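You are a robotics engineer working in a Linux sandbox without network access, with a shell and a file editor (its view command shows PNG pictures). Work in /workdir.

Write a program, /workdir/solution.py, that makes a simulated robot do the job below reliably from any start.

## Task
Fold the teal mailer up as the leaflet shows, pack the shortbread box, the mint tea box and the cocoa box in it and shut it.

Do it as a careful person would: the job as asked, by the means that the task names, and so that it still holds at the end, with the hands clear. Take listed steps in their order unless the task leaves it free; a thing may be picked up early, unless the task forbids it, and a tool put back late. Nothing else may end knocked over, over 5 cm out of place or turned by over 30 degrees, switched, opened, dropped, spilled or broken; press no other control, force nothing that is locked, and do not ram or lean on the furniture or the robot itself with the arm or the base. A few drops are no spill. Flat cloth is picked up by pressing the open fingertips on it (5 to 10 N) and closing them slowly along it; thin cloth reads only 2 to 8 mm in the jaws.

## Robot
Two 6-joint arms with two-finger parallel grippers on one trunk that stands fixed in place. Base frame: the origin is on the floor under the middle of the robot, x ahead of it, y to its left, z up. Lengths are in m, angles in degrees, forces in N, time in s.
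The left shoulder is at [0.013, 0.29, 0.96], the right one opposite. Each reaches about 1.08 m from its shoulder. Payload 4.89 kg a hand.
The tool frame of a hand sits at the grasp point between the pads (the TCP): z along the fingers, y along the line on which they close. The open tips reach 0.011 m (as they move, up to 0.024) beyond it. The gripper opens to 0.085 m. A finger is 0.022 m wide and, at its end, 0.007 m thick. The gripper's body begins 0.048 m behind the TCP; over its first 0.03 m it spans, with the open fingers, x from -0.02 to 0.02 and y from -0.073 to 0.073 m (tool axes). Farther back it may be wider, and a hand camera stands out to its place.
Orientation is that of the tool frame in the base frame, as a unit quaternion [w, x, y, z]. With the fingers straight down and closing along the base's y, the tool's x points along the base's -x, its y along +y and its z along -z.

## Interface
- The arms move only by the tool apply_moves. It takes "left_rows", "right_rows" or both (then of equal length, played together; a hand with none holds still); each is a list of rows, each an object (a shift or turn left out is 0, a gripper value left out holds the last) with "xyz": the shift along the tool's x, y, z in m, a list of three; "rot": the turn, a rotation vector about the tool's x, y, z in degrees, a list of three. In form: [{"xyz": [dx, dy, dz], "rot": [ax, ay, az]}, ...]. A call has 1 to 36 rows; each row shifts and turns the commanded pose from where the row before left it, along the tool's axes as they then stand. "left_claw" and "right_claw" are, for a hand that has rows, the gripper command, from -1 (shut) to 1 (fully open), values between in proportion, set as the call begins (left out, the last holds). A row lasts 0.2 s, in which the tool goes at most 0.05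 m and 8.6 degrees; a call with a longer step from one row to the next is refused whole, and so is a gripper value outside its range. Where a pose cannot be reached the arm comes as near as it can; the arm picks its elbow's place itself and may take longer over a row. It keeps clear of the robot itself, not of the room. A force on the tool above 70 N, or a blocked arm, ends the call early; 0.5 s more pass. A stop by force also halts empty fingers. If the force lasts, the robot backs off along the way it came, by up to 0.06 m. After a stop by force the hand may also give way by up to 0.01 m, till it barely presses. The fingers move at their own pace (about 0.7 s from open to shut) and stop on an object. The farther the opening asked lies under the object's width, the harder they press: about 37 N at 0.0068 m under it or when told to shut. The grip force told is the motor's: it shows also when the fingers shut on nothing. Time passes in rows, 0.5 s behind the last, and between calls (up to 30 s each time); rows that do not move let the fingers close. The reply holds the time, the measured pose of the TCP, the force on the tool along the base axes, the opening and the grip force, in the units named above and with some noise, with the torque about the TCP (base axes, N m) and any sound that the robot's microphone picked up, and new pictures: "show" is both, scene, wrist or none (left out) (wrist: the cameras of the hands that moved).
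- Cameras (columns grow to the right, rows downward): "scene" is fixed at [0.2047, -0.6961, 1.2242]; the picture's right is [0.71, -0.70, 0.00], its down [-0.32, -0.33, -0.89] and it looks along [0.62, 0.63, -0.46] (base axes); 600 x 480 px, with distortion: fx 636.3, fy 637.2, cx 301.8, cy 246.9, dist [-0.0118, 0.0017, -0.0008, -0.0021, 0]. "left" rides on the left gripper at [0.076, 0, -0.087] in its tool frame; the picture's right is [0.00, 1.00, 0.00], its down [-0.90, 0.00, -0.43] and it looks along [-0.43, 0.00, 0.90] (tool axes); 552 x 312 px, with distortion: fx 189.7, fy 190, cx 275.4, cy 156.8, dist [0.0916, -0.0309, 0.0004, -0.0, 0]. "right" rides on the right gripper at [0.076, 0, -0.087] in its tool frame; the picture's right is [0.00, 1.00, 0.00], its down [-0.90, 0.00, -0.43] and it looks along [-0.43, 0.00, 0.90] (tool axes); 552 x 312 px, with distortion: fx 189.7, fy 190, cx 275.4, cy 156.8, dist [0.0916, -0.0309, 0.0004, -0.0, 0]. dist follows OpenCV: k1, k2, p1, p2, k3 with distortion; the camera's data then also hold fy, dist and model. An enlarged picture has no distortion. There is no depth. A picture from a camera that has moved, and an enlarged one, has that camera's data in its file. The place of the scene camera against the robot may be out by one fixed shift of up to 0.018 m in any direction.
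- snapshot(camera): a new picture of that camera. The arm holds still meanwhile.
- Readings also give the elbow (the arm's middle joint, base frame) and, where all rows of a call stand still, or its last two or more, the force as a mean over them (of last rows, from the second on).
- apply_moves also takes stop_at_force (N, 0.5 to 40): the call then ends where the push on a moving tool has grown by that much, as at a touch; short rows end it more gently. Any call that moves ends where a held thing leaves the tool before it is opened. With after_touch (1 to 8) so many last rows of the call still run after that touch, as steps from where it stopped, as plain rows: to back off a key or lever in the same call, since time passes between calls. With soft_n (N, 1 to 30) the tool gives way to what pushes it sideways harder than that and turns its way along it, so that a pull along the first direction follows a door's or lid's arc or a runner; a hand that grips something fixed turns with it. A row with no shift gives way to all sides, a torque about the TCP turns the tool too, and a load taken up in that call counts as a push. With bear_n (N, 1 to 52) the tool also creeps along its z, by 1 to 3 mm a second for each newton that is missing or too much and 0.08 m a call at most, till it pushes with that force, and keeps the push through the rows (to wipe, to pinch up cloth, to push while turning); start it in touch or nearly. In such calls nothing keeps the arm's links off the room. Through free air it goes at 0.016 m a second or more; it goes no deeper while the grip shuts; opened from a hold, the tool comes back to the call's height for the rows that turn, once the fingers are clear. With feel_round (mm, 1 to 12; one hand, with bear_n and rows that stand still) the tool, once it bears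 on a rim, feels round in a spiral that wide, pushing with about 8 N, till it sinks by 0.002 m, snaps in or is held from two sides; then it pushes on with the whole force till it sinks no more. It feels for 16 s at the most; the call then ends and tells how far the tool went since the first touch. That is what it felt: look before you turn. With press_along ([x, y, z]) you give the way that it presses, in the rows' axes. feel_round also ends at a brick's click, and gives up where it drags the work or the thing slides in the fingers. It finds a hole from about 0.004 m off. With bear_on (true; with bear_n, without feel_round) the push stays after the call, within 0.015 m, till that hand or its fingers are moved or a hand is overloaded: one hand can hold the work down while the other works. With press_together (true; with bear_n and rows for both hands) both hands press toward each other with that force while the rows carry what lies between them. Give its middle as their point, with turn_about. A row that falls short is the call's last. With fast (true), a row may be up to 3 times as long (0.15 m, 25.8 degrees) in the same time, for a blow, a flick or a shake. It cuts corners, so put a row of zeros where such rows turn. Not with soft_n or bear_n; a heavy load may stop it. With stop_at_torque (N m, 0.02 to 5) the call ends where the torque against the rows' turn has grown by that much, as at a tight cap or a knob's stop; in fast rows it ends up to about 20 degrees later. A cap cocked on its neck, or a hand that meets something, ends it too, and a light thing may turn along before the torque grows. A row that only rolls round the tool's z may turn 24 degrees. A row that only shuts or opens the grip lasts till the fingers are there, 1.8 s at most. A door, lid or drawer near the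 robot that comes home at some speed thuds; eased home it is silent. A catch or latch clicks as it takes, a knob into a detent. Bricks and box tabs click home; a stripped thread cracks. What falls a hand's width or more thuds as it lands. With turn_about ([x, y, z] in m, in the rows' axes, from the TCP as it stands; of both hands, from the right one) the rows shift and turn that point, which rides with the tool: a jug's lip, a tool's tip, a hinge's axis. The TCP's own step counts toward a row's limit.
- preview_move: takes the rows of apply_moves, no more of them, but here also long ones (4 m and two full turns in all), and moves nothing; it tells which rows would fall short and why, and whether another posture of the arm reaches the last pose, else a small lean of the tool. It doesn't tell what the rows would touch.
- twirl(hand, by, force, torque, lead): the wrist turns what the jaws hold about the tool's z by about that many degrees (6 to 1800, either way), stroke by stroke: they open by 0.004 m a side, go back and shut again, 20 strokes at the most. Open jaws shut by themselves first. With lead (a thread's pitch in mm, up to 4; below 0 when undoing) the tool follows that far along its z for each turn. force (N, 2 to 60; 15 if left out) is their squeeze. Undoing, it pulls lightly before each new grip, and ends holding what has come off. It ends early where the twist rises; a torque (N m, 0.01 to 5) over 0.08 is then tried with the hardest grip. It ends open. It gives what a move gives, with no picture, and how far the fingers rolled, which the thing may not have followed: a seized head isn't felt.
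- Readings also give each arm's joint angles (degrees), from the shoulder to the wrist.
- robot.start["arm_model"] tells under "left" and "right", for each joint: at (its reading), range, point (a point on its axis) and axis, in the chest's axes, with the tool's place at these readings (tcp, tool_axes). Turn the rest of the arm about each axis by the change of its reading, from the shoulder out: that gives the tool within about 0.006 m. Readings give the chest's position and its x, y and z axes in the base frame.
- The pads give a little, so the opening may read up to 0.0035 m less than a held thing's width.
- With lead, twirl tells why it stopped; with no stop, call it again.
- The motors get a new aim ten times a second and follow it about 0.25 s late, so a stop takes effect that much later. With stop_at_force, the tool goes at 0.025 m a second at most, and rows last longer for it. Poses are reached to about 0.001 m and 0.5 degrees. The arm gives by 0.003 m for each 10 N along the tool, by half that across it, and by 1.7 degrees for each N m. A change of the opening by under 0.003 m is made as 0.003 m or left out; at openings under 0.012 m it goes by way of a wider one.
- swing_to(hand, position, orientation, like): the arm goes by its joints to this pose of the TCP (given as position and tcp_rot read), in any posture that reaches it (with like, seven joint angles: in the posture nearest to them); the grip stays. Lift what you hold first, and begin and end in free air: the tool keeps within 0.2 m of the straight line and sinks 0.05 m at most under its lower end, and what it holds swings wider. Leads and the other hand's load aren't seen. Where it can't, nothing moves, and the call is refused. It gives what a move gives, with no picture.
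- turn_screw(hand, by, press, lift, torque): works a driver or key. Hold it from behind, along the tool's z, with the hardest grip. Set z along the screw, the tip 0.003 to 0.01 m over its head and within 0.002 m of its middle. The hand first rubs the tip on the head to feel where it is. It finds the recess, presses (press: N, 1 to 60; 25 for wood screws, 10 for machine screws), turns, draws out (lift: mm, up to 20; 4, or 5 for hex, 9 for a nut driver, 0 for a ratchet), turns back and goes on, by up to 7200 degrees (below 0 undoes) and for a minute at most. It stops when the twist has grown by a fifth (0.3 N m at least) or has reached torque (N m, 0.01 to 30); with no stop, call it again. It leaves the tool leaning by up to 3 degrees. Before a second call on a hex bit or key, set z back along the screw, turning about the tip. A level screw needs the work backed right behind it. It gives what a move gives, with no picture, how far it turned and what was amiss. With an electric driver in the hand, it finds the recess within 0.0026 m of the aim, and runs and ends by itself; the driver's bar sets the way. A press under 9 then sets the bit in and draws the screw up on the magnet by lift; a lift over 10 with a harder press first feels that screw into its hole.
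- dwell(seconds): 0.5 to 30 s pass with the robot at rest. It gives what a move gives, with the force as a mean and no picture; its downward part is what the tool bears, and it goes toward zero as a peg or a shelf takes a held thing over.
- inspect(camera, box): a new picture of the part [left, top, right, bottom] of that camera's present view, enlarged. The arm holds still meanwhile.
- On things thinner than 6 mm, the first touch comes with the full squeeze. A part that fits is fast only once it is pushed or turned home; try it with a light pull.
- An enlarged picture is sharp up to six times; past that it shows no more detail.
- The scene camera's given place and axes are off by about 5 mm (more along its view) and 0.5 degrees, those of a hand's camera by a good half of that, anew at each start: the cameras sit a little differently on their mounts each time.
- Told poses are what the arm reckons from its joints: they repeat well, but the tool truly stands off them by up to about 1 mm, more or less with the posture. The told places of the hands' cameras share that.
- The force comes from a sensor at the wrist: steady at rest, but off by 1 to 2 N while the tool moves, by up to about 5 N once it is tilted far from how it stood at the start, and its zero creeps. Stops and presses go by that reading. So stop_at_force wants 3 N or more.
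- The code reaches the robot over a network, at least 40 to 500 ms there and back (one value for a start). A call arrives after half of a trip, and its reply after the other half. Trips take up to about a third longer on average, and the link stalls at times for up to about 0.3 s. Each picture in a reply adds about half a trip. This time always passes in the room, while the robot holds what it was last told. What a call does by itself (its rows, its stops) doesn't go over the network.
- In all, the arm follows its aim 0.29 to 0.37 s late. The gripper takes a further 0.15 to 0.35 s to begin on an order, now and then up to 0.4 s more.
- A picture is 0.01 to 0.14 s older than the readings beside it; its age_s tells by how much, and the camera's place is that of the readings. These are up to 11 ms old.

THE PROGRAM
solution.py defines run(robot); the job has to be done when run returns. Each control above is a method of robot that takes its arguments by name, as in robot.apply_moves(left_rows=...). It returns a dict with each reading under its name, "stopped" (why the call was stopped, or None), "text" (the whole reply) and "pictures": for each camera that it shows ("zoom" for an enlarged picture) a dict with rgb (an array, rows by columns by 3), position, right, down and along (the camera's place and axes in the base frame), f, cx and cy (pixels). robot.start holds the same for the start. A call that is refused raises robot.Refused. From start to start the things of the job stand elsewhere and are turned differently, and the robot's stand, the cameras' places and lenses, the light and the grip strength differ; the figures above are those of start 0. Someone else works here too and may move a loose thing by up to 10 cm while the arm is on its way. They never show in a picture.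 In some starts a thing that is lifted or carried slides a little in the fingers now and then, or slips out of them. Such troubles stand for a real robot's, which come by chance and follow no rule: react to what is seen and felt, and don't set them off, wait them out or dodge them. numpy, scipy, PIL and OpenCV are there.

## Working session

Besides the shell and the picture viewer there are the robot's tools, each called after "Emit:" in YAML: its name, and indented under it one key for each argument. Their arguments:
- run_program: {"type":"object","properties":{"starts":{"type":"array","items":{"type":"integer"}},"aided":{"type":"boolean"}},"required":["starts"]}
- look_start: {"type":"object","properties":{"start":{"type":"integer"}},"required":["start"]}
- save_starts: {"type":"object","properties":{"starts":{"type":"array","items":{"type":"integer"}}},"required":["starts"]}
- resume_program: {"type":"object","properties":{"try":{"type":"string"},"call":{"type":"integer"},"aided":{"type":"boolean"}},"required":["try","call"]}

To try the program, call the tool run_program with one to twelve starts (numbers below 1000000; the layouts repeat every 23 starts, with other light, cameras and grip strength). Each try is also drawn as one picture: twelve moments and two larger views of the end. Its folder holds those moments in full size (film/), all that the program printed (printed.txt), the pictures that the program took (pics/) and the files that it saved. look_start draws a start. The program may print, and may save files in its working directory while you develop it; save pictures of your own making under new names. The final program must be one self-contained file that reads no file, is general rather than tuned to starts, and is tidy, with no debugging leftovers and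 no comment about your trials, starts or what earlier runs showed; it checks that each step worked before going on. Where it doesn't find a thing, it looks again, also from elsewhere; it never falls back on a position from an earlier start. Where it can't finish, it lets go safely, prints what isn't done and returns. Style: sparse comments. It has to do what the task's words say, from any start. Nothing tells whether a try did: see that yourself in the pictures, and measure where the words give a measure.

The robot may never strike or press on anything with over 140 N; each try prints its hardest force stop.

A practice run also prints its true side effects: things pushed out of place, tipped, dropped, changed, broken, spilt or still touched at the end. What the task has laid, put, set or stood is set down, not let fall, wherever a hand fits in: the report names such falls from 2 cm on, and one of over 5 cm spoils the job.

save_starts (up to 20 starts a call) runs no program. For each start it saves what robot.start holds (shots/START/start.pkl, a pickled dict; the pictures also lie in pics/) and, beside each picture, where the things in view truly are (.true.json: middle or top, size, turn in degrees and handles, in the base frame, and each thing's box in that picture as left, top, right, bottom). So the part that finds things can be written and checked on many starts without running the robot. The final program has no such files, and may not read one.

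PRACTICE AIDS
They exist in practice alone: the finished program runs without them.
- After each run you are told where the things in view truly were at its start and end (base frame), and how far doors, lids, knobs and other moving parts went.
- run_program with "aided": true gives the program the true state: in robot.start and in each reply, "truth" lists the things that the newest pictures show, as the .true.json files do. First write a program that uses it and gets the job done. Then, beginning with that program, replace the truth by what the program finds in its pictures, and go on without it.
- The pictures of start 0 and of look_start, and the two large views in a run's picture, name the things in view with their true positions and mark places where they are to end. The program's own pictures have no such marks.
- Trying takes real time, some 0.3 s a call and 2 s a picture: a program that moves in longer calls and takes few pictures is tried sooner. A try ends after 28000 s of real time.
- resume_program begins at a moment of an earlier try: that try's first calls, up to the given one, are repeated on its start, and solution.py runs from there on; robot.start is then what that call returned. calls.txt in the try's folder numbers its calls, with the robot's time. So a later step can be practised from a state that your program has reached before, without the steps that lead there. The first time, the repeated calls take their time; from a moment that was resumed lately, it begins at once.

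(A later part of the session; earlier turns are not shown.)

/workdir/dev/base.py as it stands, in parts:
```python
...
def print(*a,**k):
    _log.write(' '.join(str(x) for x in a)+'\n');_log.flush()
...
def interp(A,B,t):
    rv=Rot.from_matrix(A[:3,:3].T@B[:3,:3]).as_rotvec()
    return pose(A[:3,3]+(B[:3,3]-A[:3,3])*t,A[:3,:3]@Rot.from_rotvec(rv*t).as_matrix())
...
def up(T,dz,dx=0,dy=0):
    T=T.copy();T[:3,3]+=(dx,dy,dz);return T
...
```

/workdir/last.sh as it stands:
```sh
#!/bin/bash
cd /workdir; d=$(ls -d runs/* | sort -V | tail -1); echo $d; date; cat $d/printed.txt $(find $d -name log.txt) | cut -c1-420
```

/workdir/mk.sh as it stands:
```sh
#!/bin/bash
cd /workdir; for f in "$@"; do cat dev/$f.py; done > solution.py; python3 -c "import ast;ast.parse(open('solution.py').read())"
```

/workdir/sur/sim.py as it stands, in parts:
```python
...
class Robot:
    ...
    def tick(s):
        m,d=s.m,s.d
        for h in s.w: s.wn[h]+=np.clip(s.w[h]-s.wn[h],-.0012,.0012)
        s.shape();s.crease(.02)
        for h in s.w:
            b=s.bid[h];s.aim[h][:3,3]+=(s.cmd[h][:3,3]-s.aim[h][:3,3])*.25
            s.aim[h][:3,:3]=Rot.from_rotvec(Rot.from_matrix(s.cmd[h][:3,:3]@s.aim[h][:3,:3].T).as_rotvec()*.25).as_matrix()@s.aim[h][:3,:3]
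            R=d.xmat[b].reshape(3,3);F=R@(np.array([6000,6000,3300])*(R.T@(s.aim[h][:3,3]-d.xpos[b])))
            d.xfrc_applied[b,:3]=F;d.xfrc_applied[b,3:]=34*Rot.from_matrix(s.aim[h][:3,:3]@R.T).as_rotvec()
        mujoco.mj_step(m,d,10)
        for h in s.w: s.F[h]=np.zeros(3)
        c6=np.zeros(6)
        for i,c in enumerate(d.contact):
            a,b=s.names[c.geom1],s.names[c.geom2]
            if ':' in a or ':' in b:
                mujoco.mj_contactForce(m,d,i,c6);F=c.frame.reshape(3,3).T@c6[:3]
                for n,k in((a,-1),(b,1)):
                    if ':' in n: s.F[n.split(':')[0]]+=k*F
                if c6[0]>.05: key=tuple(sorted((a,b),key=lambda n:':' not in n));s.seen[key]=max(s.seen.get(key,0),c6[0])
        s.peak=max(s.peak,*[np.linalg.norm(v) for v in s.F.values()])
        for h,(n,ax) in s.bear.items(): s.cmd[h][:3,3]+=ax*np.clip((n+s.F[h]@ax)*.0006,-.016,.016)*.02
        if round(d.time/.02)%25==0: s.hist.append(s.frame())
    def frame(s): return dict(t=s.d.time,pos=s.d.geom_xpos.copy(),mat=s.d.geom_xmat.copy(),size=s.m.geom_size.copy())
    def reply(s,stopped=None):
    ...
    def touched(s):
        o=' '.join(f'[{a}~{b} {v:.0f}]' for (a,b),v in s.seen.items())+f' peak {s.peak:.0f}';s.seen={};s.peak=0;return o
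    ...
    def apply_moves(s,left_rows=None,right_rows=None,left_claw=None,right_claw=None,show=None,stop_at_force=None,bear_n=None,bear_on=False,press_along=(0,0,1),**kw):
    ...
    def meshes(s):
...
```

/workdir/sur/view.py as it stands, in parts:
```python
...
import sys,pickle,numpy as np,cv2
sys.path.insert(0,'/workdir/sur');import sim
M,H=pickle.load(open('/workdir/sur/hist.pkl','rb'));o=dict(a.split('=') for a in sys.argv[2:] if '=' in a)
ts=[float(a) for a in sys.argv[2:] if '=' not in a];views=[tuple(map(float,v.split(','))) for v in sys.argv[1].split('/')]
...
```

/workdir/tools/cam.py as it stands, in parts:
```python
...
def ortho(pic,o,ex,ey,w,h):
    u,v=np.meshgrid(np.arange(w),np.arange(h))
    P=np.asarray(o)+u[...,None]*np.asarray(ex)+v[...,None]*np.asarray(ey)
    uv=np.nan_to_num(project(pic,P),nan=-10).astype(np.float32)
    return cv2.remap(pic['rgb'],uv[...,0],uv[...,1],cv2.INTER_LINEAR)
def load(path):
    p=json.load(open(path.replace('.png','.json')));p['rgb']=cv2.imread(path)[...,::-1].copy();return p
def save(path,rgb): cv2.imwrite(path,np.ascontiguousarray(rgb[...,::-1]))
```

View /workdir/v/m.png

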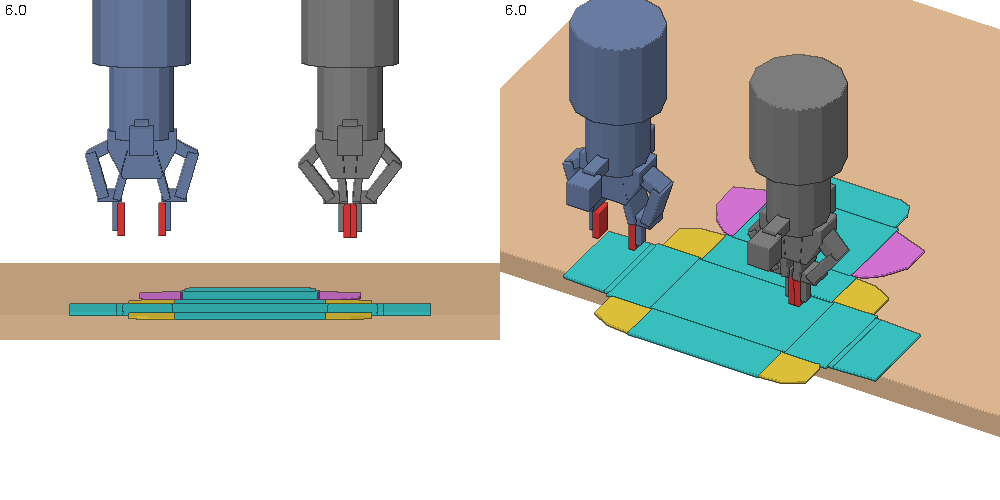

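```bash
cd /workdir && mkdir -p old && mv dev/* old/ && cat > dev/core.py <<'E'
"""Folds the teal mailer at the table's edge, packs the three boxes and shuts it.

Lengths are in mm, angles in degrees. The mailer's frame has X to the right, Y toward the lid and Z up.
A side is +1 (right) or -1 (left); moves are written for the right side and mirrored.
"""
import cv2
import numpy as np
from scipy.optimize import least_squares, minimize
from scipy.spatial.transform import Rotation

RIGHT, LEFT = 1, -1
NAME = {RIGHT: 'right', LEFT: 'left'}
X, Y, Z = np.eye(3)
SHUT, OPEN = 0.0, 85.0


class Failed(Exception):
    pass


# ---------------------------------------------------------------- geometry

def sin(a):
    return np.sin(np.radians(a))


def cos(a):
    return np.cos(np.radians(a))


def wrap(a, period=360):
    return (a + period / 2) % period - period / 2


def turn(axis, angle):
    return Rotation.from_rotvec(np.asarray(axis, float) * np.radians(angle)).as_matrix()


def pose(p, R=np.eye(3)):
    T = np.eye(4)
    T[:3, :3], T[:3, 3] = R, p
    return T


def flat_pose(x, y, yaw, z=0.0):
    return pose((x, y, z), turn(Z, yaw))


def yaw_of(T):
    return np.degrees(np.arctan2(T[1, 0], T[0, 0]))


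def apply(T, points):
    return np.asarray(points, float) @ T[:3, :3].T + T[:3, 3]


def shifted(T, dx=0.0, dy=0.0, dz=0.0):
    return pose(T[:3, 3] + (dx, dy, dz), T[:3, :3])


def withdrawn(T, by):
    return T @ pose((0, 0, -by))


def blend(A, B, t):
    spin = Rotation.from_matrix(A[:3, :3].T @ B[:3, :3]).as_rotvec()
    return pose(A[:3, 3] + (B[:3, 3] - A[:3, 3]) * t, A[:3, :3] @ Rotation.from_rotvec(spin * t).as_matrix())


def apart(A, B):
    return np.linalg.norm(A[:3, 3] - B[:3, 3]), np.degrees(Rotation.from_matrix(A[:3, :3].T @ B[:3, :3]).magnitude())


def tip_reach(width):
    return np.interp(width, [0, 22, 45, 66, 85], [24, 23.5, 21.5, 17, 11])


def hand(point, tilt=0.0, heading=90.0, camera=-90.0, width=SHUT, corner=(0, 0)):
    """Tool pose with the fingertips (or a corner of them, in tool x and y) at point.

    The fingers point down with the camera toward the azimuth `camera`, then tilt to point toward `heading`.
    """
    R = turn((sin(heading), -cos(heading), 0), tilt) @ turn(Z, camera) @ np.diag([1.0, -1, -1])
    return pose(np.asarray(point, float) - R @ (*corner, tip_reach(width)), R)


def mirrored(T, side):
    return np.diag([side, 1.0, 1, 1]) @ T @ np.diag([1.0, side, 1, 1])


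# ---------------------------------------------------------------- arms

JOINT_LOW = np.array([-170, -95, 12, -64, 8, -172])
JOINT_HIGH = np.array([170, 110, 160, 270, 170, 172])


def solve_arm(side, T):
    """Joint angles and the points from shoulder to wrist, or None where the pose is out of reach."""
    flip = np.diag([1.0, side, 1])
    R, shoulder = flip @ T[:3, :3] @ flip, np.array([60.0, -420, 960])
    wrist = flip @ T[:3, 3] - 242 * R[:, 2] - shoulder
    q1 = np.degrees(np.arctan2(wrist[1], wrist[0]) - np.arcsin(min(1, 134 / np.hypot(*wrist[:2]))))
    A = turn(Z, q1)
    along, wrist = A.T @ R[:, 2], A.T @ wrist
    q5 = np.degrees(np.arccos(np.clip(along[1], -1, 1)))
    pitch = np.degrees(np.arctan2(-along[0], -along[2]))
    fore = wrist - 100 * np.array([cos(pitch), 0, -sin(pitch)])
    bend = (fore[0] ** 2 + fore[2] ** 2 - 425 ** 2 - 392 ** 2) / (2 * 425 * 392)
    if abs(bend) > 1:
        return None
    q3 = np.degrees(np.arccos(bend))
    q2 = np.degrees(np.arctan2(fore[0], fore[2]) - np.arctan2(392 * sin(q3), 425 + 392 * cos(q3)))
    across = (A @ turn(Y, pitch) @ turn(-X, q5)).T @ R[:, 0]
    q = np.array([q1, q2, q3, (q2 + q3 - pitch + 76) % 360 - 76, q5, np.degrees(np.arctan2(across[2], -across[0]))])
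    if (q < JOINT_LOW).any() or (q > JOINT_HIGH).any():
        return None
    points = np.array([(425 * sin(q2), 7, 425 * cos(q2)), (fore[0], 7, fore[2]), fore, wrist])
    return q, (points @ A.T + shoulder) @ flip


class Arms:
    def __init__(self, robot):
        self.robot = robot
        self.reply = robot.start
        self.aim = {side: self.measured(side) for side in NAME}

    def read(self, side, what):
        return np.asarray(self.reply[f'{NAME[side]}_{what}'], float)

    def measured(self, side):
        return pose(self.read(side, 'position') * 1000, Rotation.from_quat(np.roll(self.read(side, 'tcp_rot'), -1)).as_matrix())

    def width(self, side):
        return float(self.read(side, 'grip_width')) * 1000

    def force(self, side):
        return self.read(side, 'ft_force')

    def plan(self, paths, step, rest):
        track = {side: [self.aim[side]] for side in paths}
        for i in range(max(map(len, paths.values()))):
            legs = {side: (track[side][-1], path[min(i, len(path) - 1)]) for side, path in paths.items()}
            count = max(1, *(int(np.ceil(max(np.divide(apart(*leg), (step, 8.2))) - 1e-6)) for leg in legs.values()))
            for side, leg in legs.items():
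                track[side] += [blend(*leg, (k + 1) / count) for k in range(count)]
        return {side: poses + poses[-1:] * rest for side, poses in track.items()}

    def move(self, paths, widths=None, step=45.0, rest=0, **options):
        """Plays the paths (lists of poses by side) together; returns True where a call was stopped."""
        track = self.plan(paths, step, rest)
        for side, poses in track.items():
            if any(solve_arm(side, T) is None for T in poses[1:]):
                raise Failed(f'the {NAME[side]} hand cannot reach {poses[-1][:3, 3].round()}')
        total = len(next(iter(track.values()))) - 1
        for first in range(0, total, 36):
            last, call = min(first + 36, total), dict(options)
            for side, poses in track.items():
                steps = [np.linalg.inv(poses[i]) @ poses[i + 1] for i in range(first, last)]
                call[NAME[side] + '_rows'] = [{'xyz': (D[:3, 3] / 1000).tolist(),
                                               'rot': Rotation.from_matrix(D[:3, :3]).as_rotvec(degrees=True).tolist()} for D in steps]
                if widths and side in widths and first == 0:
                    call[NAME[side] + '_claw'] = float(np.clip(widths[side] / 42.5 - 1, -1, 1))
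            self.reply = self.robot.apply_moves(**call)
            stopped = bool(self.reply['stopped']) or 'out of reach' in self.reply['text']
            for side in track:
                self.aim[side] = self.measured(side) if stopped or 'bear_n' in options else track[side][last]
            if stopped:
                return True
        return False

    def go(self, paths, widths=None, **options):
        if self.move(paths, widths, **options) and 'held thing' in (self.reply['stopped'] or ''):
            self.move({side: path[-1:] for side, path in paths.items()}, **options)
        elif self.reply['stopped'] or 'out of reach' in self.reply['text']:
            raise Failed(self.reply['stopped'] or 'a pose was out of reach')

    def grip(self, side, width):
        self.move({side: [self.aim[side]]}, {side: width}, rest=2)

    def bear(self, side, force):
        """Presses straight down and keeps pressing while the other hand works."""
        down = self.aim[side][:3, :3].T @ -Z
        self.move({side: [self.aim[side]]}, rest=4, bear_n=force, bear_on=True, press_along=down.tolist())

    def dwell(self, seconds):
        self.reply = self.robot.dwell(seconds=seconds)

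E
cat > dev/fold.py <<'E'

# ---------------------------------------------------------------- folding

CARD = 3.0
WALL_Y, SIDE_X, EAR_X, WING_X = 58.9, 93.2, 89.8, 82.0
WALL_HEIGHT, LID_LENGTH = 59.0, 114.3
TABLE_EDGE_Y = -38.0
STANDBY = hand((230, -90, 170))


def arc(start, end, step=12):
    return np.linspace(start, end, int(np.ceil(abs(end - start) / step)) + 1)


class Folder:
    def __init__(self, arms, frame):
        self.arms, self.frame = arms, frame

    def placed(self, side, path):
        return [self.frame @ mirrored(T, side) for T in path]

    def go(self, side, path, width=None, **options):
        self.arms.go({side: self.placed(side, path)}, None if width is None else {side: width}, **options)

    def both(self, right, left, widths=None, **options):
        self.arms.go({RIGHT: self.placed(RIGHT, right), LEFT: self.placed(LEFT, left)}, widths, **options)

    def hold(self, side, T, width, force=30, via=()):
        self.go(side, [*via, shifted(T, dz=70), shifted(T, dz=6)], width)
        self.go(side, [shifted(T, dz=-2)], step=4)
        self.arms.bear(side, force)

    def back_wall(self):
        def holder(y, z):
            return hand((0, y, z), 52, 90, width=OPEN, corner=(11, 0))

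        def lifter(angle, x=121.0):
            return hand((x, WALL_Y + 130 * cos(angle), 1.5 + 130 * sin(angle)), 55, 180, camera=180)

        self.both([shifted(lifter(4.5, 160), dz=70), lifter(4.5, 160)], [holder(-90, 70), holder(-90, 8)], {RIGHT: SHUT, LEFT: OPEN})
        # The overhanging front is pressed down, so that the lid rises and a finger fits under its wing.
        self.go(LEFT, [holder(-90, -13)], step=5)
        self.note('seesaw')
        self.go(RIGHT, [lifter(4.5)], step=15)
        self.go(LEFT, [holder(-90, 14), holder(-20, 14), holder(-20, 1)], step=10)
        self.arms.bear(LEFT, 35)
        self.note('held')
        self.go(RIGHT, [lifter(a) for a in arc(4.5, 135)], step=14)
        self.arms.dwell(7)
        self.note('back over')
        self.go(RIGHT, [lifter(a) for a in arc(135, 62)] + [lifter(62, 200), shifted(lifter(62, 230), dy=-60, dz=50), STANDBY], step=30)
        self.go(LEFT, [holder(-20, 40), holder(-60, 110)])
        self.note('back')

    def front_wall(self):
        def pusher(angle):
            return hand((62, -WALL_Y - 45 * cos(angle), 1.5 + 45 * sin(angle)), 45, 90, corner=(-11, 0))

        self.hold(LEFT, hand((32, 10, CARD), width=45), 45)
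        start = pusher(-26)
        self.go(RIGHT, [shifted(start, dy=-45, dz=110), shifted(start, dy=-45), start])
        self.go(RIGHT, [pusher(a) for a in arc(-26, 131)], step=8)
        self.arms.dwell(7)
        self.note('front over')
        self.go(RIGHT, [pusher(a) for a in arc(131, 62)] + [shifted(pusher(62), dy=-30, dz=60)], step=20)
        self.note('front')

    def ear(self, side, end):
        """Swings the front (end -1) or back (end +1) ear in, pushing low so that its wall stays up."""
        def pusher(angle):
            along, behind = np.array([cos(angle), -end * sin(angle)]), np.array([sin(angle), end * cos(angle)])
            point = (EAR_X, end * (WALL_Y + 2)) + 34 * along + 11 * behind
            heading = 180 + end * np.interp(angle, [60, 150], [0, -15])
            return hand((*point, 16), 50, heading, camera=heading + 90)

        start = shifted(pusher(0), dy=end * 14)
        self.go(side, [shifted(start, dx=70, dz=90), shifted(start, dx=70, dz=15), start], SHUT)
        self.go(side, [pusher(a) for a in arc(0, 150)], step=8)
        self.arms.dwell(1.5)
        self.note('ear over')
        self.go(side, [pusher(a) for a in arc(150, 80)] + [shifted(pusher(80), dx=70, dz=80)], step=20)
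        self.note('ear')

    def lift_side(self, side):
        def lifter(angle):
            return hand((SIDE_X + 50 * cos(angle), -50, 1.5 + 50 * sin(angle)), 45, 90, corner=(-11, 0))

        start = lifter(-22)
        self.go(side, [shifted(start, dy=-50, dz=110), shifted(start, dy=-50), start], SHUT)
        self.go(side, [lifter(a) for a in arc(-22, 56)], step=8)
        self.note('side over')
        self.go(side, [lifter(a) for a in arc(56, 15)] + [shifted(lifter(15), dy=-40), shifted(lifter(15), dx=60, dy=-60, dz=80)], step=20)
        self.note('side')

    def roll_side(self, side):
        """One fingertip drives the flap up and over; the other ends outside the wall, and the jaws press the tabs home."""
        def driver(x, z, tilt, width=45.0):
            return hand((x, 0, z), tilt, 180, width=width, corner=(0, width / 2))

        def swung(angle):
            return driver(SIDE_X + 105 * cos(angle), 1.5 + 105 * sin(angle), np.interp(angle, [25, 60], [50, 60]))

        def curled(angle, tilt):
            return driver(SIDE_X - 46 * sin(angle), 60.5 + 46 * cos(angle), tilt)

        self.go(side, [shifted(swung(27), dx=50, dz=70), shifted(swung(27), dx=45, dz=5), swung(27)], 45)
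        self.note('under')
        self.go(side, [swung(a) for a in arc(27, 89)], step=12)
        self.note('up')
        self.go(side, [curled(a, np.interp(a, [0, 45, 90, 125], [60, 38, 18, 6])) for a in arc(0, 125)], step=7)
        self.note('curled')
        for width, z in ((45, 30), (33, 26), (22, 25), (12, 25)):
            T = hand((95.5 - width / 2, 0, z), width=width)
            self.go(side, [T], step=5)
            self.arms.grip(side, width)
            self.note(f'squeeze {width}')
        self.arms.grip(side, SHUT)
        self.note('squeezed')
        self.arms.grip(side, 30)
        self.go(side, [shifted(T, dz=70), STANDBY])
        self.note('rolled')

    def hold_floor(self, side):
        self.hold(side, hand((25, 0, CARD), 25, 180, camera=0, width=20, corner=(11, 0)), 20)

    def let_go(self, side):
        self.arms.go({side: [shifted(self.arms.aim[side], dz=90), *self.placed(side, [STANDBY])]})

E
cat > dev/dbg.py <<'E'

import pickle
_log = open('log.txt', 'w')
TR = {}
def log(*a):
    _log.write(' '.join(str(x) for x in a) + '\n'); _log.flush()
def truth(reply):
    for t in reply.get('truth') or []: TR[t['name'].replace('teal mailer ', '')] = t
def true_frame():
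    m = TR['teal mailer']; return flat_pose(m['centre'][0] * 1000, m['centre'][1] * 1000, m['yaw'], 740)
SHORT = lambda n: ''.join(w[0] for w in n.split())
LOOK = True
def note(self, tag):
    a = self.arms; sur = hasattr(a.robot, 'touched')
    extra = [l for l in a.reply['text'].split('\n') if l and not l.startswith(('time_s', 'left_', 'right_', 'chest', 'left joints', 'right joints'))]
    if sur: truth(a.reply)
    elif LOOK:
        for t in TR.values(): t['old'] = 1
        truth(a.robot.snapshot(camera='scene'))
    D = np.linalg.inv(self.frame) @ true_frame() if 'teal mailer' in TR else np.eye(4)
    R = self.frame[:3, :3].T
    log(f"{a.reply['time_s']:6.1f} {tag:11s}", 'off', D[:2, 3].round(), round(yaw_of(D), 1), 'tilt', TR.get('teal mailer', {}).get('tilt'), '|', *[f"{SHORT(k)}{'?' if 'old' in t else '='}{t['now']:.0f}" for k, t in sorted(TR.items()) if abs(t.get('now', 0)) > 1.5],
        '| L', (R @ a.force(LEFT)).round(), round(a.width(LEFT)), 'R', (R @ a.force(RIGHT)).round(), round(a.width(RIGHT)), *extra, '\n        ' + a.robot.touched() if sur else '')
Folder.note = note

E
cat > dev/t1.py <<'E'
def fold_all(f):
    f.both([STANDBY], [STANDBY])
    f.back_wall(); f.front_wall(); f.let_go(LEFT)
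    for side in (RIGHT, LEFT):
        f.hold_floor(-side); f.ear(side, -1); f.ear(side, 1); f.go(side, [STANDBY]); f.let_go(-side)
    for side in (LEFT, RIGHT):
        f.hold_floor(-side); f.lift_side(side); f.roll_side(side); f.let_go(-side)
def run(robot):
    truth(robot.start); fold_all(Folder(Arms(robot), true_frame()))
E
cat > sur/run.py <<'E'
import sys,pickle,traceback,os,time
sys.path.insert(0,'/workdir/sur');import sim
os.chdir('/workdir/sur');o=dict(a.split('=') for a in sys.argv[1:] if '=' in a)
src=''.join(open(f'/workdir/dev/{a}.py').read() for a in sys.argv[1:] if '=' not in a);open('all.py','w').write(src)
e=float(o.get('edge',.58));r=sim.Robot(e,(e+.038,float(o.get('y',0)),-90),keep=float(o.get('keep',.54)),boxes=eval(o.get('boxes','{}')));g={'OPT':o};exec(compile(src,'all.py','exec'),g);t=time.time()
try: g['run'](r)
except Exception: print(traceback.format_exc()[-900:],r.touched(),r.d.time)
pickle.dump((r.meshes(),r.hist),open('hist.pkl','wb'));print(open('log.txt').read().replace('right','R').replace('left','L'),'real',round(time.time()-t))
E
python3 sur/run.py core fold dbg t1
```

```text
(Arms(robot), true_frame()))
                        ~~~~~~~~^^^^^^^^^^^^^^^^^^^^^^^^^^^^^^^^^^^
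  File "all.py", line 347, in fold_all
    f.hold_floor(-side); f.lift_side(side); f.roll_side(side); f.let_go(-side)
                                            ~~~~~~~~~~~^^^^^^
  File "all.py", line 297, in roll_side
    self.go(side, [curled(a, np.interp(a, [0, 45, 90, 125], [60, 38, 18, 6])) for a in arc(0, 125)], step=7)
    ~~~~~~~^^^^^^^^^^^^^^^^^^^^^^^^^^^^^^^^^^^^^^^^^^^^^^^^^^^^^^^^^^^^^^^^^^^^^^^^^^^^^^^^^^^^^^^^^^^^^^^^^
  File "all.py", line 210, in go
    self.arms.go({side: self.placed(side, path)}, None if width is None else {side: width}, **options)
    ~~~~~~~~~~~~^^^^^^^^^^^^^^^^^^^^^^^^^^^^^^^^^^^^^^^^^^^^^^^^^^^^^^^^^^^^^^^^^^^^^^^^^^^^^^^^^^^^^^
  File "all.py", line 175, in go
    raise Failed(self.reply['stopped'] or 'a pose was out of reach')
Failed: force over 70 N
 [left:pad1~base 9] [left:pad-1~base 8] [right:pad1~right inner wall 70] [right:pad-1~right outer wall 14] peak 70 193.08000000019382
   6.1 seesaw      off [-0. -2.] 0.0 tilt 16.7 | | L [-0. -0.  1.] 85 R [0. 0. 0.] 0 
        [L:pad1~front wall 1] [L:pad-1~front wall 1] peak 2
  12.6 held        off [-0. -0.] 0.1 tilt 0.0 | bw=10 l=2 rlw=10 | L [-0.  7. 35.] 85 R [ 1. -0. -1.] 0 
        [L:pad1~front wall 1] [L:pad-1~front wall 1] [R:pad-1~R lid wing 3] [L:pad-1~base 9] [L:pad1~base 9] peak 36
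  24.7 back over   off [-0. -1.] 0.0 tilt 0.0 | bw=125 lbe=-3 l=15 rbe=-3 rlw=20 | L [-0.  2. 35.] 85 R [1. 1. 2.] 0 
        [L:pad1~base 13] [L:pad-1~base 13] [R:pad-1~R lid wing 5] [R:back-1~R lid wing 4] peak 53
  31.7 back        off [-0. -1.] 0.0 tilt 0.0 | bw=70 lbe=-2 l=6 rbe=-2 rlw=7 | L [0. 0. 0.] 85 R [0. 0. 0.] 0 
        [L:pad1~base 9] [L:pad-1~base 9] [R:pad-1~R lid wing 2] [R:back-1~R lid wing 1] peak 35
  53.2 front over  off [-0. -0.] 0.2 tilt 0.0 | bw=68 fw=129 lbe=-2 lfe=-7 l=3 rbe=-2 rfe=-7 rlw=3 | L [ 0.  2. 30.] 45 R [ 0. -7.  6.] 0 
        [L:pad1~base 7] [L:pad-1~base 7] [R:pad1~front wall 5] [R:pad-1~front wall 5] peak 31
  55.9 front       off [-0. -0.] 0.2 tilt 0.0 | bw=68 fw=76 lbe=-2 lfe=-7 l=3 rbe=-2 rfe=-7 rlw=3 | L [ 0.  2. 30.] 45 R [0. 0. 0.] 0 
        [L:pad1~base 5] [L:pad-1~base 5] [R:pad1~front wall 5] [R:pad-1~front wall 5] peak 30
  72.8 ear over    off [-0. -0.] 0.2 tilt 0.0 | bw=68 fw=72 lfe=-5 l=2 rfe=146 rlw=2 | L [ 1. -0. 30.] 20 R [1. 1. 1.] 0 
        [L:pad1~base 13] [L:pad-1~base 11] [R:pad1~R front ear 3] peak 40
  75.9 ear         off [-0. -0.] 0.2 tilt 0.0 | bw=68 fw=72 lfe=-5 rfe=84 rlw=2 | L [ 1. -0. 30.] 20 R [0. 0. 0.] 0 
        [L:pad1~base 11] [L:pad-1~base 9] [R:pad1~R front ear 2] peak 30
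  82.8 ear over    off [-0. -0.] 0.2 tilt 0.0 | bw=67 fw=72 lfe=-4 rbe=144 rfe=84 | L [ 0. -0. 30.] 20 R [ 1. -1.  0.] 0 
        [L:pad1~base 11] [L:pad-1~base 9] [R:pad1~R back ear 4] peak 30
  85.9 ear         off [-1. -0.] 0.2 tilt 0.0 | bw=67 fw=72 lfe=-4 rbe=83 rfe=83 | L [ 0. -0. 30.] 20 R [0. 0. 0.] 0 
        [L:pad1~base 11] [L:pad-1~base 9] [R:pad1~R back ear 2] peak 30
 105.5 ear over    off [1. 3.] -3.4 tilt 0.0 | bw=66 fw=69 lfe=163 rbe=82 rfe=83 | L [-2.  1.  3.] 0 R [-2.  5. 30.] 20 
        [L:pad1~base 11] [L:pad-1~base 9] [R:pad1~base 21] [R:pad-1~base 20] [L:pad-1~L front ear 4] [L:pad1~L outer wall 17] [L:back1~L outer wall 17] [L:back1~base 3] peak 75
 108.6 ear         off [1. 3.] -3.5 tilt 0.0 | bw=66 fw=68 lfe=95 rbe=82 rfe=83 | L [0. 0. 0.] 0 R [-2.  4. 30.] 20 
        [L:back1~base 14] [R:pad1~base 10] [R:pad-1~base 9] [L:pad-1~L front ear 3] [L:back1~L outer wall 14] peak 32
 115.5 ear over    off [11.  2.] -7.0 tilt 0.0 | bw=61 fw=68 lbe=36 lfe=94 rbe=81 rfe=82 | L [-1. -0.  3.] 0 R [ 5. -1. 30.] 20 
        [R:pad1~base 11] [R:pad-1~base 10] [L:pad-1~L back ear 33] [R:link-1~lid 1] [L:back1~L wall top 1] [L:back-1~L back ear 5] [L:back1~L outer wall 4] [L:back1~base 2] peak 39
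 118.6 ear         off [11.  2.] -7.0 tilt 0.0 | bw=61 fw=69 lbe=36 lfe=94 rbe=81 rfe=82 | L [0. 0. 0.] 0 R [ 4. -1. 30.] 20 
        [L:back1~base 2] [R:pad1~base 8] [R:pad-1~base 9] [L:back1~L outer wall 20] peak 31
 136.7 side over   off [11.  2.] -7.0 tilt 0.0 | bw=61 fw=69 lbe=35 lfe=93 rbe=81 rfe=82 | L [0. 0. 0.] 0 R [-2.  0. 30.] 20 
        [R:pad1~base 9] [R:pad-1~base 10] peak 39
 139.8 side        off [11.  2.] -7.0 tilt 0.0 | bw=61 fw=69 lbe=35 lfe=93 rbe=81 rfe=82 | L [0. 0. 0.] 0 R [-1. -0. 30.] 20 
        [R:pad1~base 8] [R:pad-1~base 8] peak 30
 142.9 under       off [11.  2.] -7.0 tilt 0.0 | bw=61 fw=69 lbe=35 lfe=93 rbe=81 rfe=82 | L [0. 0. 0.] 45 R [-1. -0. 30.] 20 
        [R:pad1~base 8] [R:pad-1~base 8] peak 30
 146.0 up          off [11.  2.] -7.0 tilt 0.0 | bw=61 fw=69 lbe=35 lfe=93 rbe=81 rfe=82 | L [0. 0. 0.] 45 R [-1.  0. 30.] 20 
        [R:pad1~base 8] [R:pad-1~base 8] peak 30
 150.9 curled      off [11.  2.] -7.0 tilt 0.0 | bw=61 fw=69 lbe=35 lfe=93 rbe=80 rfe=81 | L [0. 0. 0.] 45 R [-0.  0. 30.] 20 
        [R:pad1~base 8] [R:pad-1~base 8] peak 30
 152.9 squeeze 45  off [11.  2.] -7.0 tilt 0.0 | bw=61 fw=69 lbe=35 lfe=93 rbe=80 rfe=81 | L [0. 0. 0.] 45 R [-0.  0. 30.] 20 
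        [R:pad1~base 8] [R:pad-1~base 8] peak 30
 154.9 squeeze 33  off [11.  2.] -7.0 tilt 0.0 | bw=61 fw=69 lbe=35 lfe=93 rbe=80 rfe=81 | L [0. 0. 0.] 33 R [-0.  0. 30.] 20 
        [R:pad1~base 8] [R:pad-1~base 8] peak 30
 156.9 squeeze 22  off [11.  2.] -7.0 tilt 0.0 | bw=61 fw=69 lbe=35 lfe=93 rbe=80 rfe=81 | L [0. 0. 0.] 22 R [-0.  0. 30.] 20 
        [R:pad1~base 8] [R:pad-1~base 8] peak 30
 158.9 squeeze 12  off [11.  2.] -7.0 tilt 0.0 | bw=61 fw=69 lbe=35 lfe=85 rbe=80 rfe=81 | L [0. 0. 0.] 12 R [-0.  0. 30.] 20 
        [R:pad1~base 8] [R:pad-1~base 8] [L:pad-1~L front ear 0] peak 30
 160.0 squeezed    off [11.  2.] -7.0 tilt 0.0 | bw=61 fw=69 lbe=35 lfe=83 rbe=80 rfe=81 | L [ 5.  2. -1.] 3 R [-0. -0. 30.] 20 
        [R:pad1~base 8] [R:pad-1~base 8] [L:pad-1~L front ear 41] [L:pad1~L front ear 36] peak 30
 163.0 rolled      off [11.  2.] -7.0 tilt 0.0 | bw=61 fw=69 lbe=34 lfe=82 rbe=80 rfe=81 | L [0. 0. 0.] 30 R [-1. -0. 30.] 20 
        [R:pad1~base 8] [R:pad-1~base 8] [L:pad1~L front ear 36] [L:pad-1~L front ear 32] peak 30
 179.2 side over   off [10.  2.] -7.5 tilt 0.0 | bw=61 fw=71 lbe=34 lfe=83 rbe=82 rfe=96 row=75 | L [-2. -2. 30.] 20 R [ 9. -2. -4.] 0 
        [R:pad1~base 6] [R:pad-1~base 7] [L:pad1~base 11] [L:pad-1~base 10] [R:pad-1~R outer wall 4] [R:pad1~R outer wall 8] [R:back1~R outer wall 7] [R:fol1~R front ear 10] peak 38
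 182.3 side        off [10.  2.] -7.5 tilt 0.0 | bw=61 fw=71 lbe=34 lfe=83 rbe=82 rfe=84 row=38 | L [-2. -1. 30.] 20 R [0. 0. 0.] 0 
        [L:pad1~base 10] [L:pad-1~base 8] [R:fol1~R front ear 7] [R:back1~R outer wall 3] [R:pad1~R outer wall 1] peak 30
 185.4 under       off [10.  2.] -7.5 tilt 0.0 | bw=61 fw=71 lbe=34 lfe=83 rbe=82 rfe=84 row=38 | L [-1. -1. 30.] 20 R [0. 0. 0.] 45 
        [L:pad1~base 10] [L:pad-1~base 8] peak 30
 188.5 up          off [10.  2.] -7.5 tilt 0.0 | bw=61 fw=71 lbe=34 lfe=83 rbe=95 rfe=96 riw=6 row=92 rwt=9 | L [-1. -1. 30.] 20 R [2. 1. 1.] 45 
        [L:pad1~base 9] [L:pad-1~base 8] [R:back1~R inner wall 1] [R:pad1~R inner wall 2] peak 30
 real 18
```

```bash
cd /workdir && python3 - <<'E'
import re
s=open('dev/core.py').read()
s=s.replace("""            for side in track:
                self.aim[side] = self.measured(side) if stopped or 'bear_n' in options else track[side][last]
""","""            for side in track:
                adrift = apart(track[side][last], self.measured(side))[0] > 2 and np.linalg.norm(self.force(side)) < 6
                self.aim[side] = self.measured(side) if stopped or adrift or 'bear_n' in options else track[side][last]
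""")
open('dev/core.py','w').write(s)
s=open('sur/sim.py').read()
s=s.replace("""                if c6[0]>.05: key=tuple(sorted((a,b),key=lambda n:':' not in n));s.seen[key]=max(s.seen.get(key,0),c6[0])""",
"""                key=tuple(sorted((a,b),key=lambda n:':' not in n))
                if c6[0]>.05 and not(key[1]=='base' and 'pad' in key[0]): s.seen[key]=max(s.seen.get(key,0),c6[0])""")
open('sur/sim.py','w').write(s)
s=open('sur/run.py').read()
s=s.replace("print(traceback.format_exc()[-900:],r.touched(),r.d.time)","print([(x.name,x.lineno) for x in traceback.extract_tb(sys.exc_info()[2])][2:],repr(sys.exc_info()[1]),r.touched(),r.d.time)")
s=s.replace("print(open('log.txt').read().replace('right','R').replace('left','L'),","L=open('log.txt').read().replace('right','R').replace('left','L');i=L.find(o.get('from',''));print(L[max(0,L.rfind('\\n',0,i)):] if 'from' in o else L,")
open('sur/run.py','w').write(s)
s=open('dev/dbg.py').read()
s=s.replace("'\\n        ' + a.robot.touched()","a.robot.touched()")
open('dev/dbg.py','w').write(s)
E
python3 sur/run.py core fold dbg t1 from="side over"
```

```text
 136.7 side over   off [ 0. -0.] 0.0 tilt 0.0 | bw=66 fw=72 lbe=83 lfe=83 low=73 rbe=81 rfe=82 | L [-2. -0. -2.] 0 R [-3.  1. 30.] 20 [L:pad-1~L outer wall 7] [L:back-1~L outer wall 7] peak 39
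 139.8 side        off [ 0. -0.] 0.0 tilt 0.0 | bw=66 fw=71 lbe=83 lfe=83 low=37 rbe=81 rfe=82 | L [0. 0. 0.] 0 R [-2.  1. 30.] 20 [L:back-1~L outer wall 3] [L:pad-1~L outer wall 1] peak 30
 142.9 under       off [ 0. -0.] 0.0 tilt 0.0 | bw=65 fw=71 lbe=83 lfe=83 low=37 rbe=81 rfe=82 | L [0. 0. 0.] 45 R [-2.  1. 30.] 20  peak 30
 146.0 up          off [ 0. -0.] 0.0 tilt 0.0 | bw=65 fw=71 lbe=89 lfe=89 liw=2 low=89 lwt=3 rbe=81 rfe=82 | L [-1.  0.  1.] 45 R [-1.  0. 30.] 20 [L:back-1~L inner wall 1] [L:pad-1~L inner wall 1] peak 30
 150.9 curled      off [ 0. -0.] 0.0 tilt 0.0 | bw=67 fw=69 lbe=89 lfe=89 liw=105 low=89 lwt=25 rbe=81 rfe=82 | L [ 3. -0. 14.] 45 R [-1.  0. 30.] 20 [L:pad-1~L inner wall 18] peak 38
 152.9 squeeze 45  off [ 0. -0.] 0.0 tilt 0.0 | bw=68 fw=70 lbe=89 lfe=89 liw=105 low=89 lwt=26 rbe=81 rfe=82 | L [ 3. -0. 10.] 46 R [-1.  0. 30.] 20 [L:pad-1~L inner wall 6] [L:pad1~L outer wall 1] peak 30
 154.9 squeeze 33  off [-2. -0.] 0.0 tilt 0.0 | bw=69 fw=71 lbe=89 lfe=89 liw=114 low=89 lwt=25 rbe=81 rfe=82 | L [ 7. -0. 11.] 38 R [-3.  0. 30.] 20 [L:pad1~L outer wall 13] [L:pad-1~L inner wall 18] peak 47
 156.9 squeeze 22  off [-3. -0.] 0.0 tilt 0.0 | bw=71 fw=73 lbe=89 lfe=89 liw=116 low=89 lwt=29 rbe=81 rfe=82 | L [17. -0. 12.] 33 R [-8.  0. 30.] 20 [L:pad1~L outer wall 14] [L:pad-1~L inner wall 22] peak 32
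 158.9 squeeze 12  off [-4. -0.] 0.0 tilt 0.0 | bw=73 fw=74 lbe=89 lfe=89 liw=117 low=89 lwt=33 rbe=81 rfe=81 | L [23. -0. 12.] 28 R [-12.   0.  30.] 20 [L:pad1~L outer wall 14] [L:pad-1~L inner wall 25] peak 36
 160.0 squeezed    off [-4. -0.] 0.0 tilt 0.0 | bw=74 fw=75 lbe=89 lfe=89 liw=117 low=89 lwt=36 rbe=81 rfe=81 | L [16. -0. 12.] 25 R [-12.   0.  30.] 20 [L:pad1~L outer wall 14] [L:pad-1~L inner wall 24] peak 33
 163.0 rolled      off [-4. -0.] 0.0 tilt 0.0 | bw=69 fw=76 lbe=84 lfe=84 liw=70 low=55 lwt=25 rbe=81 rfe=81 | L [0. 0. 0.] 30 R [-10.   0.  30.] 20 [L:pad1~L outer wall 15] [L:pad-1~L inner wall 21] peak 32
 179.2 side over   off [-4. -0.] 0.1 tilt 0.0 | bw=69 fw=74 lbe=83 lfe=83 liw=69 low=54 lwt=23 rbe=80 rfe=82 row=68 | L [ 3.  1. 30.] 20 R [ 2. -1. -2.] 0 [R:pad1~R outer wall 8] [R:back1~R outer wall 6] peak 31
 182.3 side        off [-4. -0.] 0.1 tilt 0.0 | bw=68 fw=74 lbe=83 lfe=83 liw=69 low=54 lwt=23 rbe=80 rfe=82 row=35 | L [ 2.  0. 30.] 20 R [0. 0. 0.] 0 [R:back1~R outer wall 2] [R:pad1~R outer wall 1] peak 30
 185.4 under       off [-4. -0.] 0.1 tilt 0.0 | bw=68 fw=74 lbe=83 lfe=83 liw=69 low=54 lwt=23 rbe=80 rfe=82 row=34 | L [ 1.  0. 30.] 20 R [0. 0. 0.] 45  peak 30
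 188.5 up          off [-4. -0.] 0.1 tilt 0.0 | bw=68 fw=73 lbe=83 lfe=83 liw=69 low=54 lwt=23 rbe=88 rfe=88 riw=2 row=87 rwt=3 | L [ 1.  0. 30.] 20 R [ 1. -0.  1.] 45 [R:back1~R inner wall 1] [R:pad1~R inner wall 1] peak 30
 193.4 curled      off [-4. -0.] 0.1 tilt 0.0 | bw=67 fw=73 lbe=83 lfe=83 liw=69 low=54 lwt=22 rbe=89 rfe=89 riw=104 row=89 rwt=28 | L [ 1.  0. 30.] 20 R [-5.  0. 18.] 46 [R:pad1~R inner wall 8] peak 30
 195.4 squeeze 45  off [-4. -0.] 0.1 tilt 0.0 | bw=69 fw=73 lbe=83 lfe=83 liw=68 low=54 lwt=22 rbe=89 rfe=89 riw=106 row=89 rwt=28 | L [ 1.  0. 30.] 20 R [-4.  0. 12.] 45 [R:pad1~R inner wall 8] peak 30
 197.4 squeeze 33  off [-1. -0.] 0.1 tilt 0.0 | bw=70 fw=74 lbe=82 lfe=83 liw=68 low=53 lwt=22 rbe=89 rfe=89 riw=113 row=89 rwt=27 | L [ 6. -0. 30.] 20 R [-19.   1.  13.] 36 [R:pad1~R inner wall 25] [R:pad-1~R outer wall 10] peak 44
 199.4 squeeze 22  off [ 1. -0.] 0.1 tilt 0.0 | bw=71 fw=75 lbe=82 lfe=82 liw=68 low=53 lwt=22 rbe=89 rfe=89 riw=117 row=89 rwt=31 | L [12. -0. 30.] 20 R [-18.   0.  11.] 30 [R:pad-1~R outer wall 24] [R:pad1~R inner wall 32] peak 36
 201.4 squeeze 12  off [ 2. -0.] 0.1 tilt 0.0 | bw=73 fw=76 lbe=82 lfe=82 liw=68 low=53 lwt=22 rbe=89 rfe=89 riw=118 row=89 rwt=36 | L [15. -0. 30.] 20 R [-25.   0.  10.] 25 [R:pad-1~R outer wall 22] [R:pad1~R inner wall 25] peak 39
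 202.5 squeezed    off [ 2. -0.] 0.1 tilt 0.0 | bw=75 fw=77 lbe=82 lfe=82 liw=68 low=53 lwt=22 rbe=89 rfe=89 riw=119 row=89 rwt=40 | L [14. -0. 30.] 20 R [-16.   0.  10.] 22 [R:pad-1~R outer wall 24] [R:pad1~R inner wall 23] peak 33
 205.5 rolled      off [ 2. -0.] 0.1 tilt 0.0 | bw=68 fw=77 lbe=82 lfe=82 liw=68 low=53 lwt=22 rbe=83 rfe=84 riw=71 row=54 rwt=28 | L [11. -0. 30.] 20 R [0. 0. 0.] 30 [R:pad-1~R outer wall 15] [R:pad1~R inner wall 21] peak 33
 real 21
```

```bash
cd /workdir && python3 - <<'E'
import sys;sys.path.insert(0,'tools');from cam import *
I=[]
for c in('left','right','scene'):
    p=load(f'shots/19/pics/000_{c}.png');o=ortho(p,(1.15,.45,.74),(0,-.002,0),(-.002,0,0),520,340).copy()
    for x in np.arange(.5,.7,.02): cv2.line(o,(0,int(round((1.15-x)/.002))),(30,int(round((1.15-x)/.002))),(255,0,0));cv2.putText(o,'%.2f'%x,(32,int(round((1.15-x)/.002))+3),0,.3,(255,255,255))
    r=o[:,400:440].astype(float).mean(1);g=np.abs(np.diff(r[:,0]-r[:,2]));k=240+np.argmax(g[240:320]);print(c,1.15-(k+.5)*.002)
    I.append(o)
save('v/m.png',np.hstack(I))
E
```

```text
left 0.565
right 0.567
scene 0.5369999999999999
```

View /workdir/v/m.png

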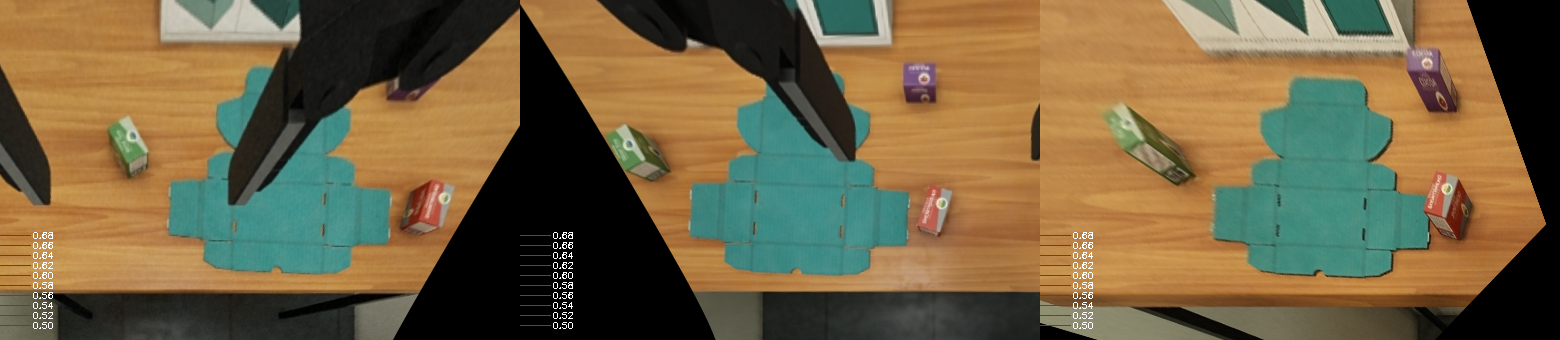

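```bash
cd /workdir && cat >> dev/dbg.py <<'E'
def aided_drag(a, goal, side=RIGHT):
    G = hand((0, 30, CARD), width=OPEN)
    for it in range(6):
        M = true_frame(); d = apart(M, goal); log('drag', M[:2, 3], yaw_of(M))
        if d[0] < 2.5 and d[1] < 1.5: break
        aim = blend(M, goal, 1.2)
        a.go({side: [shifted(M @ G, dz=30), shifted(M @ G, dz=2)]}, {side: OPEN})
        a.go({side: [shifted(M @ G, dz=-3)]}, step=2)
        a.go({side: [shifted(aim @ G, dz=-3)]}, step=20)
        a.go({side: [shifted(aim @ G, dz=30)]}, show='wrist'); truth(a.reply)

E
cat > dev/t2.py <<'E'
def run(robot):
    truth(robot.start); a = Arms(robot)
    a.go({LEFT: [hand((500, 300, 950), camera=180)]})
    aided_drag(a, flat_pose(604, -60, -90, 740))
    f = Folder(a, true_frame())
    f.both([STANDBY], [STANDBY]); f.note('start')
    f.back_wall(); f.front_wall(); f.let_go(LEFT)
    for side in (RIGHT, LEFT):
        f.hold_floor(-side); f.ear(side, -1); f.ear(side, 1); f.go(side, [STANDBY]); f.let_go(-side)
    f.note('end')
E
./mk.sh core fold dbg t2
```

```text
(no output)
```

Emit:
run_program:
  starts: [19]
  aided: true

```text
start 19: the program crashed; ended at 44 s after 27 calls; force stops 0; side effects: none; picture: runs/016_start19/film.png
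truly, at the start (base frame, m): teal mailer middle [0.722, -0.105, 0.741], turned -92.0 degrees; shortbread box middle [0.722, -0.377, 0.755], turned -18.0 degrees; teal mailer inside top [0.726, -0.106, 0.743], turned -92.0 degrees; mint tea box middle [0.832, 0.192, 0.758], turned 29.0 degrees; cocoa box middle [0.965, -0.348, 0.757], turned -90.0 degrees; teal mailer right inner wall middle [0.714, -0.293, 0.741], turned to 0.0 degrees (shut 90.0, open 0.0); teal mailer right wall top middle [0.716, -0.261, 0.741], turned to 0.0 degrees (shut 90.0, open 0.0); teal mailer right front ear middle [0.63, -0.218, 0.741], turned to -0.0 degrees (shut 90.0, open 0.0); teal mailer right outer wall middle [0.717, -0.228, 0.741], turned to -0.0 degrees (shut 90.0, open 0.0); teal mailer left front ear middle [0.64, 0.014, 0.741], turned to -0.0 degrees (shut 90.0, open 0.0); teal mailer left inner wall middle [0.73, 0.083, 0.741], turned to 0.0 degrees (shut 90.0, open 0.0); teal mailer left wall top middle [0.729, 0.05, 0.741], turned to 0.0 degrees (shut 90.0, open 0.0); teal mailer right back ear middle [0.804, -0.225, 0.741], turned to 0.0 degrees (shut 90.0, open 0.0); teal mailer left outer wall middle [0.727, 0.018, 0.741], turned to -0.0 degrees (shut 90.0, open 0.0); teal mailer front wall middle [0.634, -0.102, 0.741], turned to 0.0 degrees (shut 90.0, open 0.0); teal mailer right lid wing middle [0.894, -0.216, 0.741], turned to 0.0 degrees (shut 90.0, open 0.0)
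truly, at the end (base frame, m): teal mailer middle [0.605, -0.06, 0.741], turned -92.0 degrees; shortbread box middle [0.722, -0.377, 0.755], turned -18.0 degrees; teal mailer inside top [0.609, -0.06, 0.743], turned -92.0 degrees; mint tea box middle [0.832, 0.192, 0.758], turned 29.0 degrees; cocoa box middle [0.965, -0.348, 0.757], turned -90.0 degrees; teal mailer right inner wall middle [0.599, -0.248, 0.742], turned to -0.0 degrees (shut 90.0, open 0.0); teal mailer left inner wall middle [0.611, 0.128, 0.742], turned to -0.0 degrees (shut 90.0, open 0.0); teal mailer right front ear middle [0.514, -0.173, 0.742], turned to 0.1 degrees (shut 90.0, open 0.0); teal mailer right wall top middle [0.6, -0.216, 0.742], turned to -0.0 degrees (shut 90.0, open 0.0); teal mailer left front ear middle [0.521, 0.059, 0.742], turned to 0.0 degrees (shut 90.0, open 0.0); teal mailer left wall top middle [0.61, 0.096, 0.742], turned to -0.0 degrees (shut 90.0, open 0.0); teal mailer right outer wall middle [0.601, -0.183, 0.742], turned to 0.0 degrees (shut 90.0, open 0.0); teal mailer left outer wall middle [0.609, 0.063, 0.742], turned to 0.0 degrees (shut 90.0, open 0.0); teal mailer right back ear middle [0.688, -0.179, 0.742], turned to 0.1 degrees (shut 90.0, open 0.0); teal mailer left back ear middle [0.695, 0.053, 0.742], turned to 0.0 degrees (shut 90.0, open 0.0); teal mailer front wall middle [0.516, -0.057, 0.742], turned to 0.1 degrees (shut 90.0, open 0.0)
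truly, parts that move: teal mailer right inner wall turns from 90 (shut) to 0 (open) degrees: 0 at the start, 0 to 0 on the way, -0 at the end; teal mailer right wall top turns from 90 (shut) to 0 (open) degrees: 0 at the start, 0 to 0 on the way, -0 at the end; teal mailer right front ear turns from 90 (shut) to 0 (open) degrees: -0 at the start, -0 to 0.1 on the way, 0.1 at the end; teal mailer right outer wall turns from 90 (shut) to 0 (open) degrees: -0 at the start, -0 to -0 on the way, 0 at the end; teal mailer left front ear turns from 90 (shut) to 0 (open) degrees: -0 at the start, -0 to -0 on the way, 0 at the end; teal mailer left inner wall turns from 90 (shut) to 0 (open) degrees: 0 at the start, 0 to 0 on the way, -0 at the end; teal mailer left wall top turns from 90 (shut) to 0 (open) degrees: 0 at the start, 0 to 0 on the way, -0 at the end; teal mailer right back ear turns from 90 (shut) to 0 (open) degrees: 0 at the start, 0 to 0.1 on the way, 0.1 at the end
Traceback (most recent call last):
  File "solution.py", line 358, in run
    f.both([STANDBY], [STANDBY]); f.note('start')
                                  ~~~~~~^^^^^^^^^
  File "solution.py", line 339, in note
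    '| L', (R @ a.force(LEFT)).round(), round(a.width(LEFT)), 'R', (R @ a.force(RIGHT)).round(), round(a.width(RIGHT)), *extra, a.robot.touched() if sur else '')
                                                                                                                                ~~~~~~~~~~~~~~~^^
Refused: no such method
```

```bash
cd /workdir && ./last.sh
```

```text
runs/016_start19
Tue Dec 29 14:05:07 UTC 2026
Traceback (most recent call last):
  File "solution.py", line 358, in run
    f.both([STANDBY], [STANDBY]); f.note('start')
                                  ~~~~~~^^^^^^^^^
  File "solution.py", line 339, in note
    '| L', (R @ a.force(LEFT)).round(), round(a.width(LEFT)), 'R', (R @ a.force(RIGHT)).round(), round(a.width(RIGHT)), *extra, a.robot.touched() if sur else '')
                                                                                                                                ~~~~~~~~~~~~~~~^^
Refused: no such method
drag [ 722. -105.] -92.0
drag [625. -70.] -95.0
drag [607. -61.] -92.0
drag [605. -61.] -92.0
drag [605. -60.] -92.0
drag [605. -60.] -92.0
```

```bash
cd /workdir && sed -i "s/sur = hasattr(a.robot, 'touched')/sur = 'OPT' in globals()/" dev/dbg.py && tail -4 runs/016_start19/calls.txt | cut -c1-150; cat > dev/t2.py <<'E'
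def run(robot):
    a = Arms(robot); truth(robot.snapshot(camera='scene'))
    f = Folder(a, true_frame())
    f.back_wall(); f.front_wall(); f.let_go(LEFT)
    for side in (RIGHT, LEFT):
        f.hold_floor(-side); f.ear(side, -1); f.ear(side, 1); f.go(side, [STANDBY]); f.let_go(-side)
    f.note('end')
E
./mk.sh core fold dbg t2
```

```text
23 37.2 s apply_moves
24 38.5 s apply_moves
25 39.7 s apply_moves
26 43.1 s apply_moves
```

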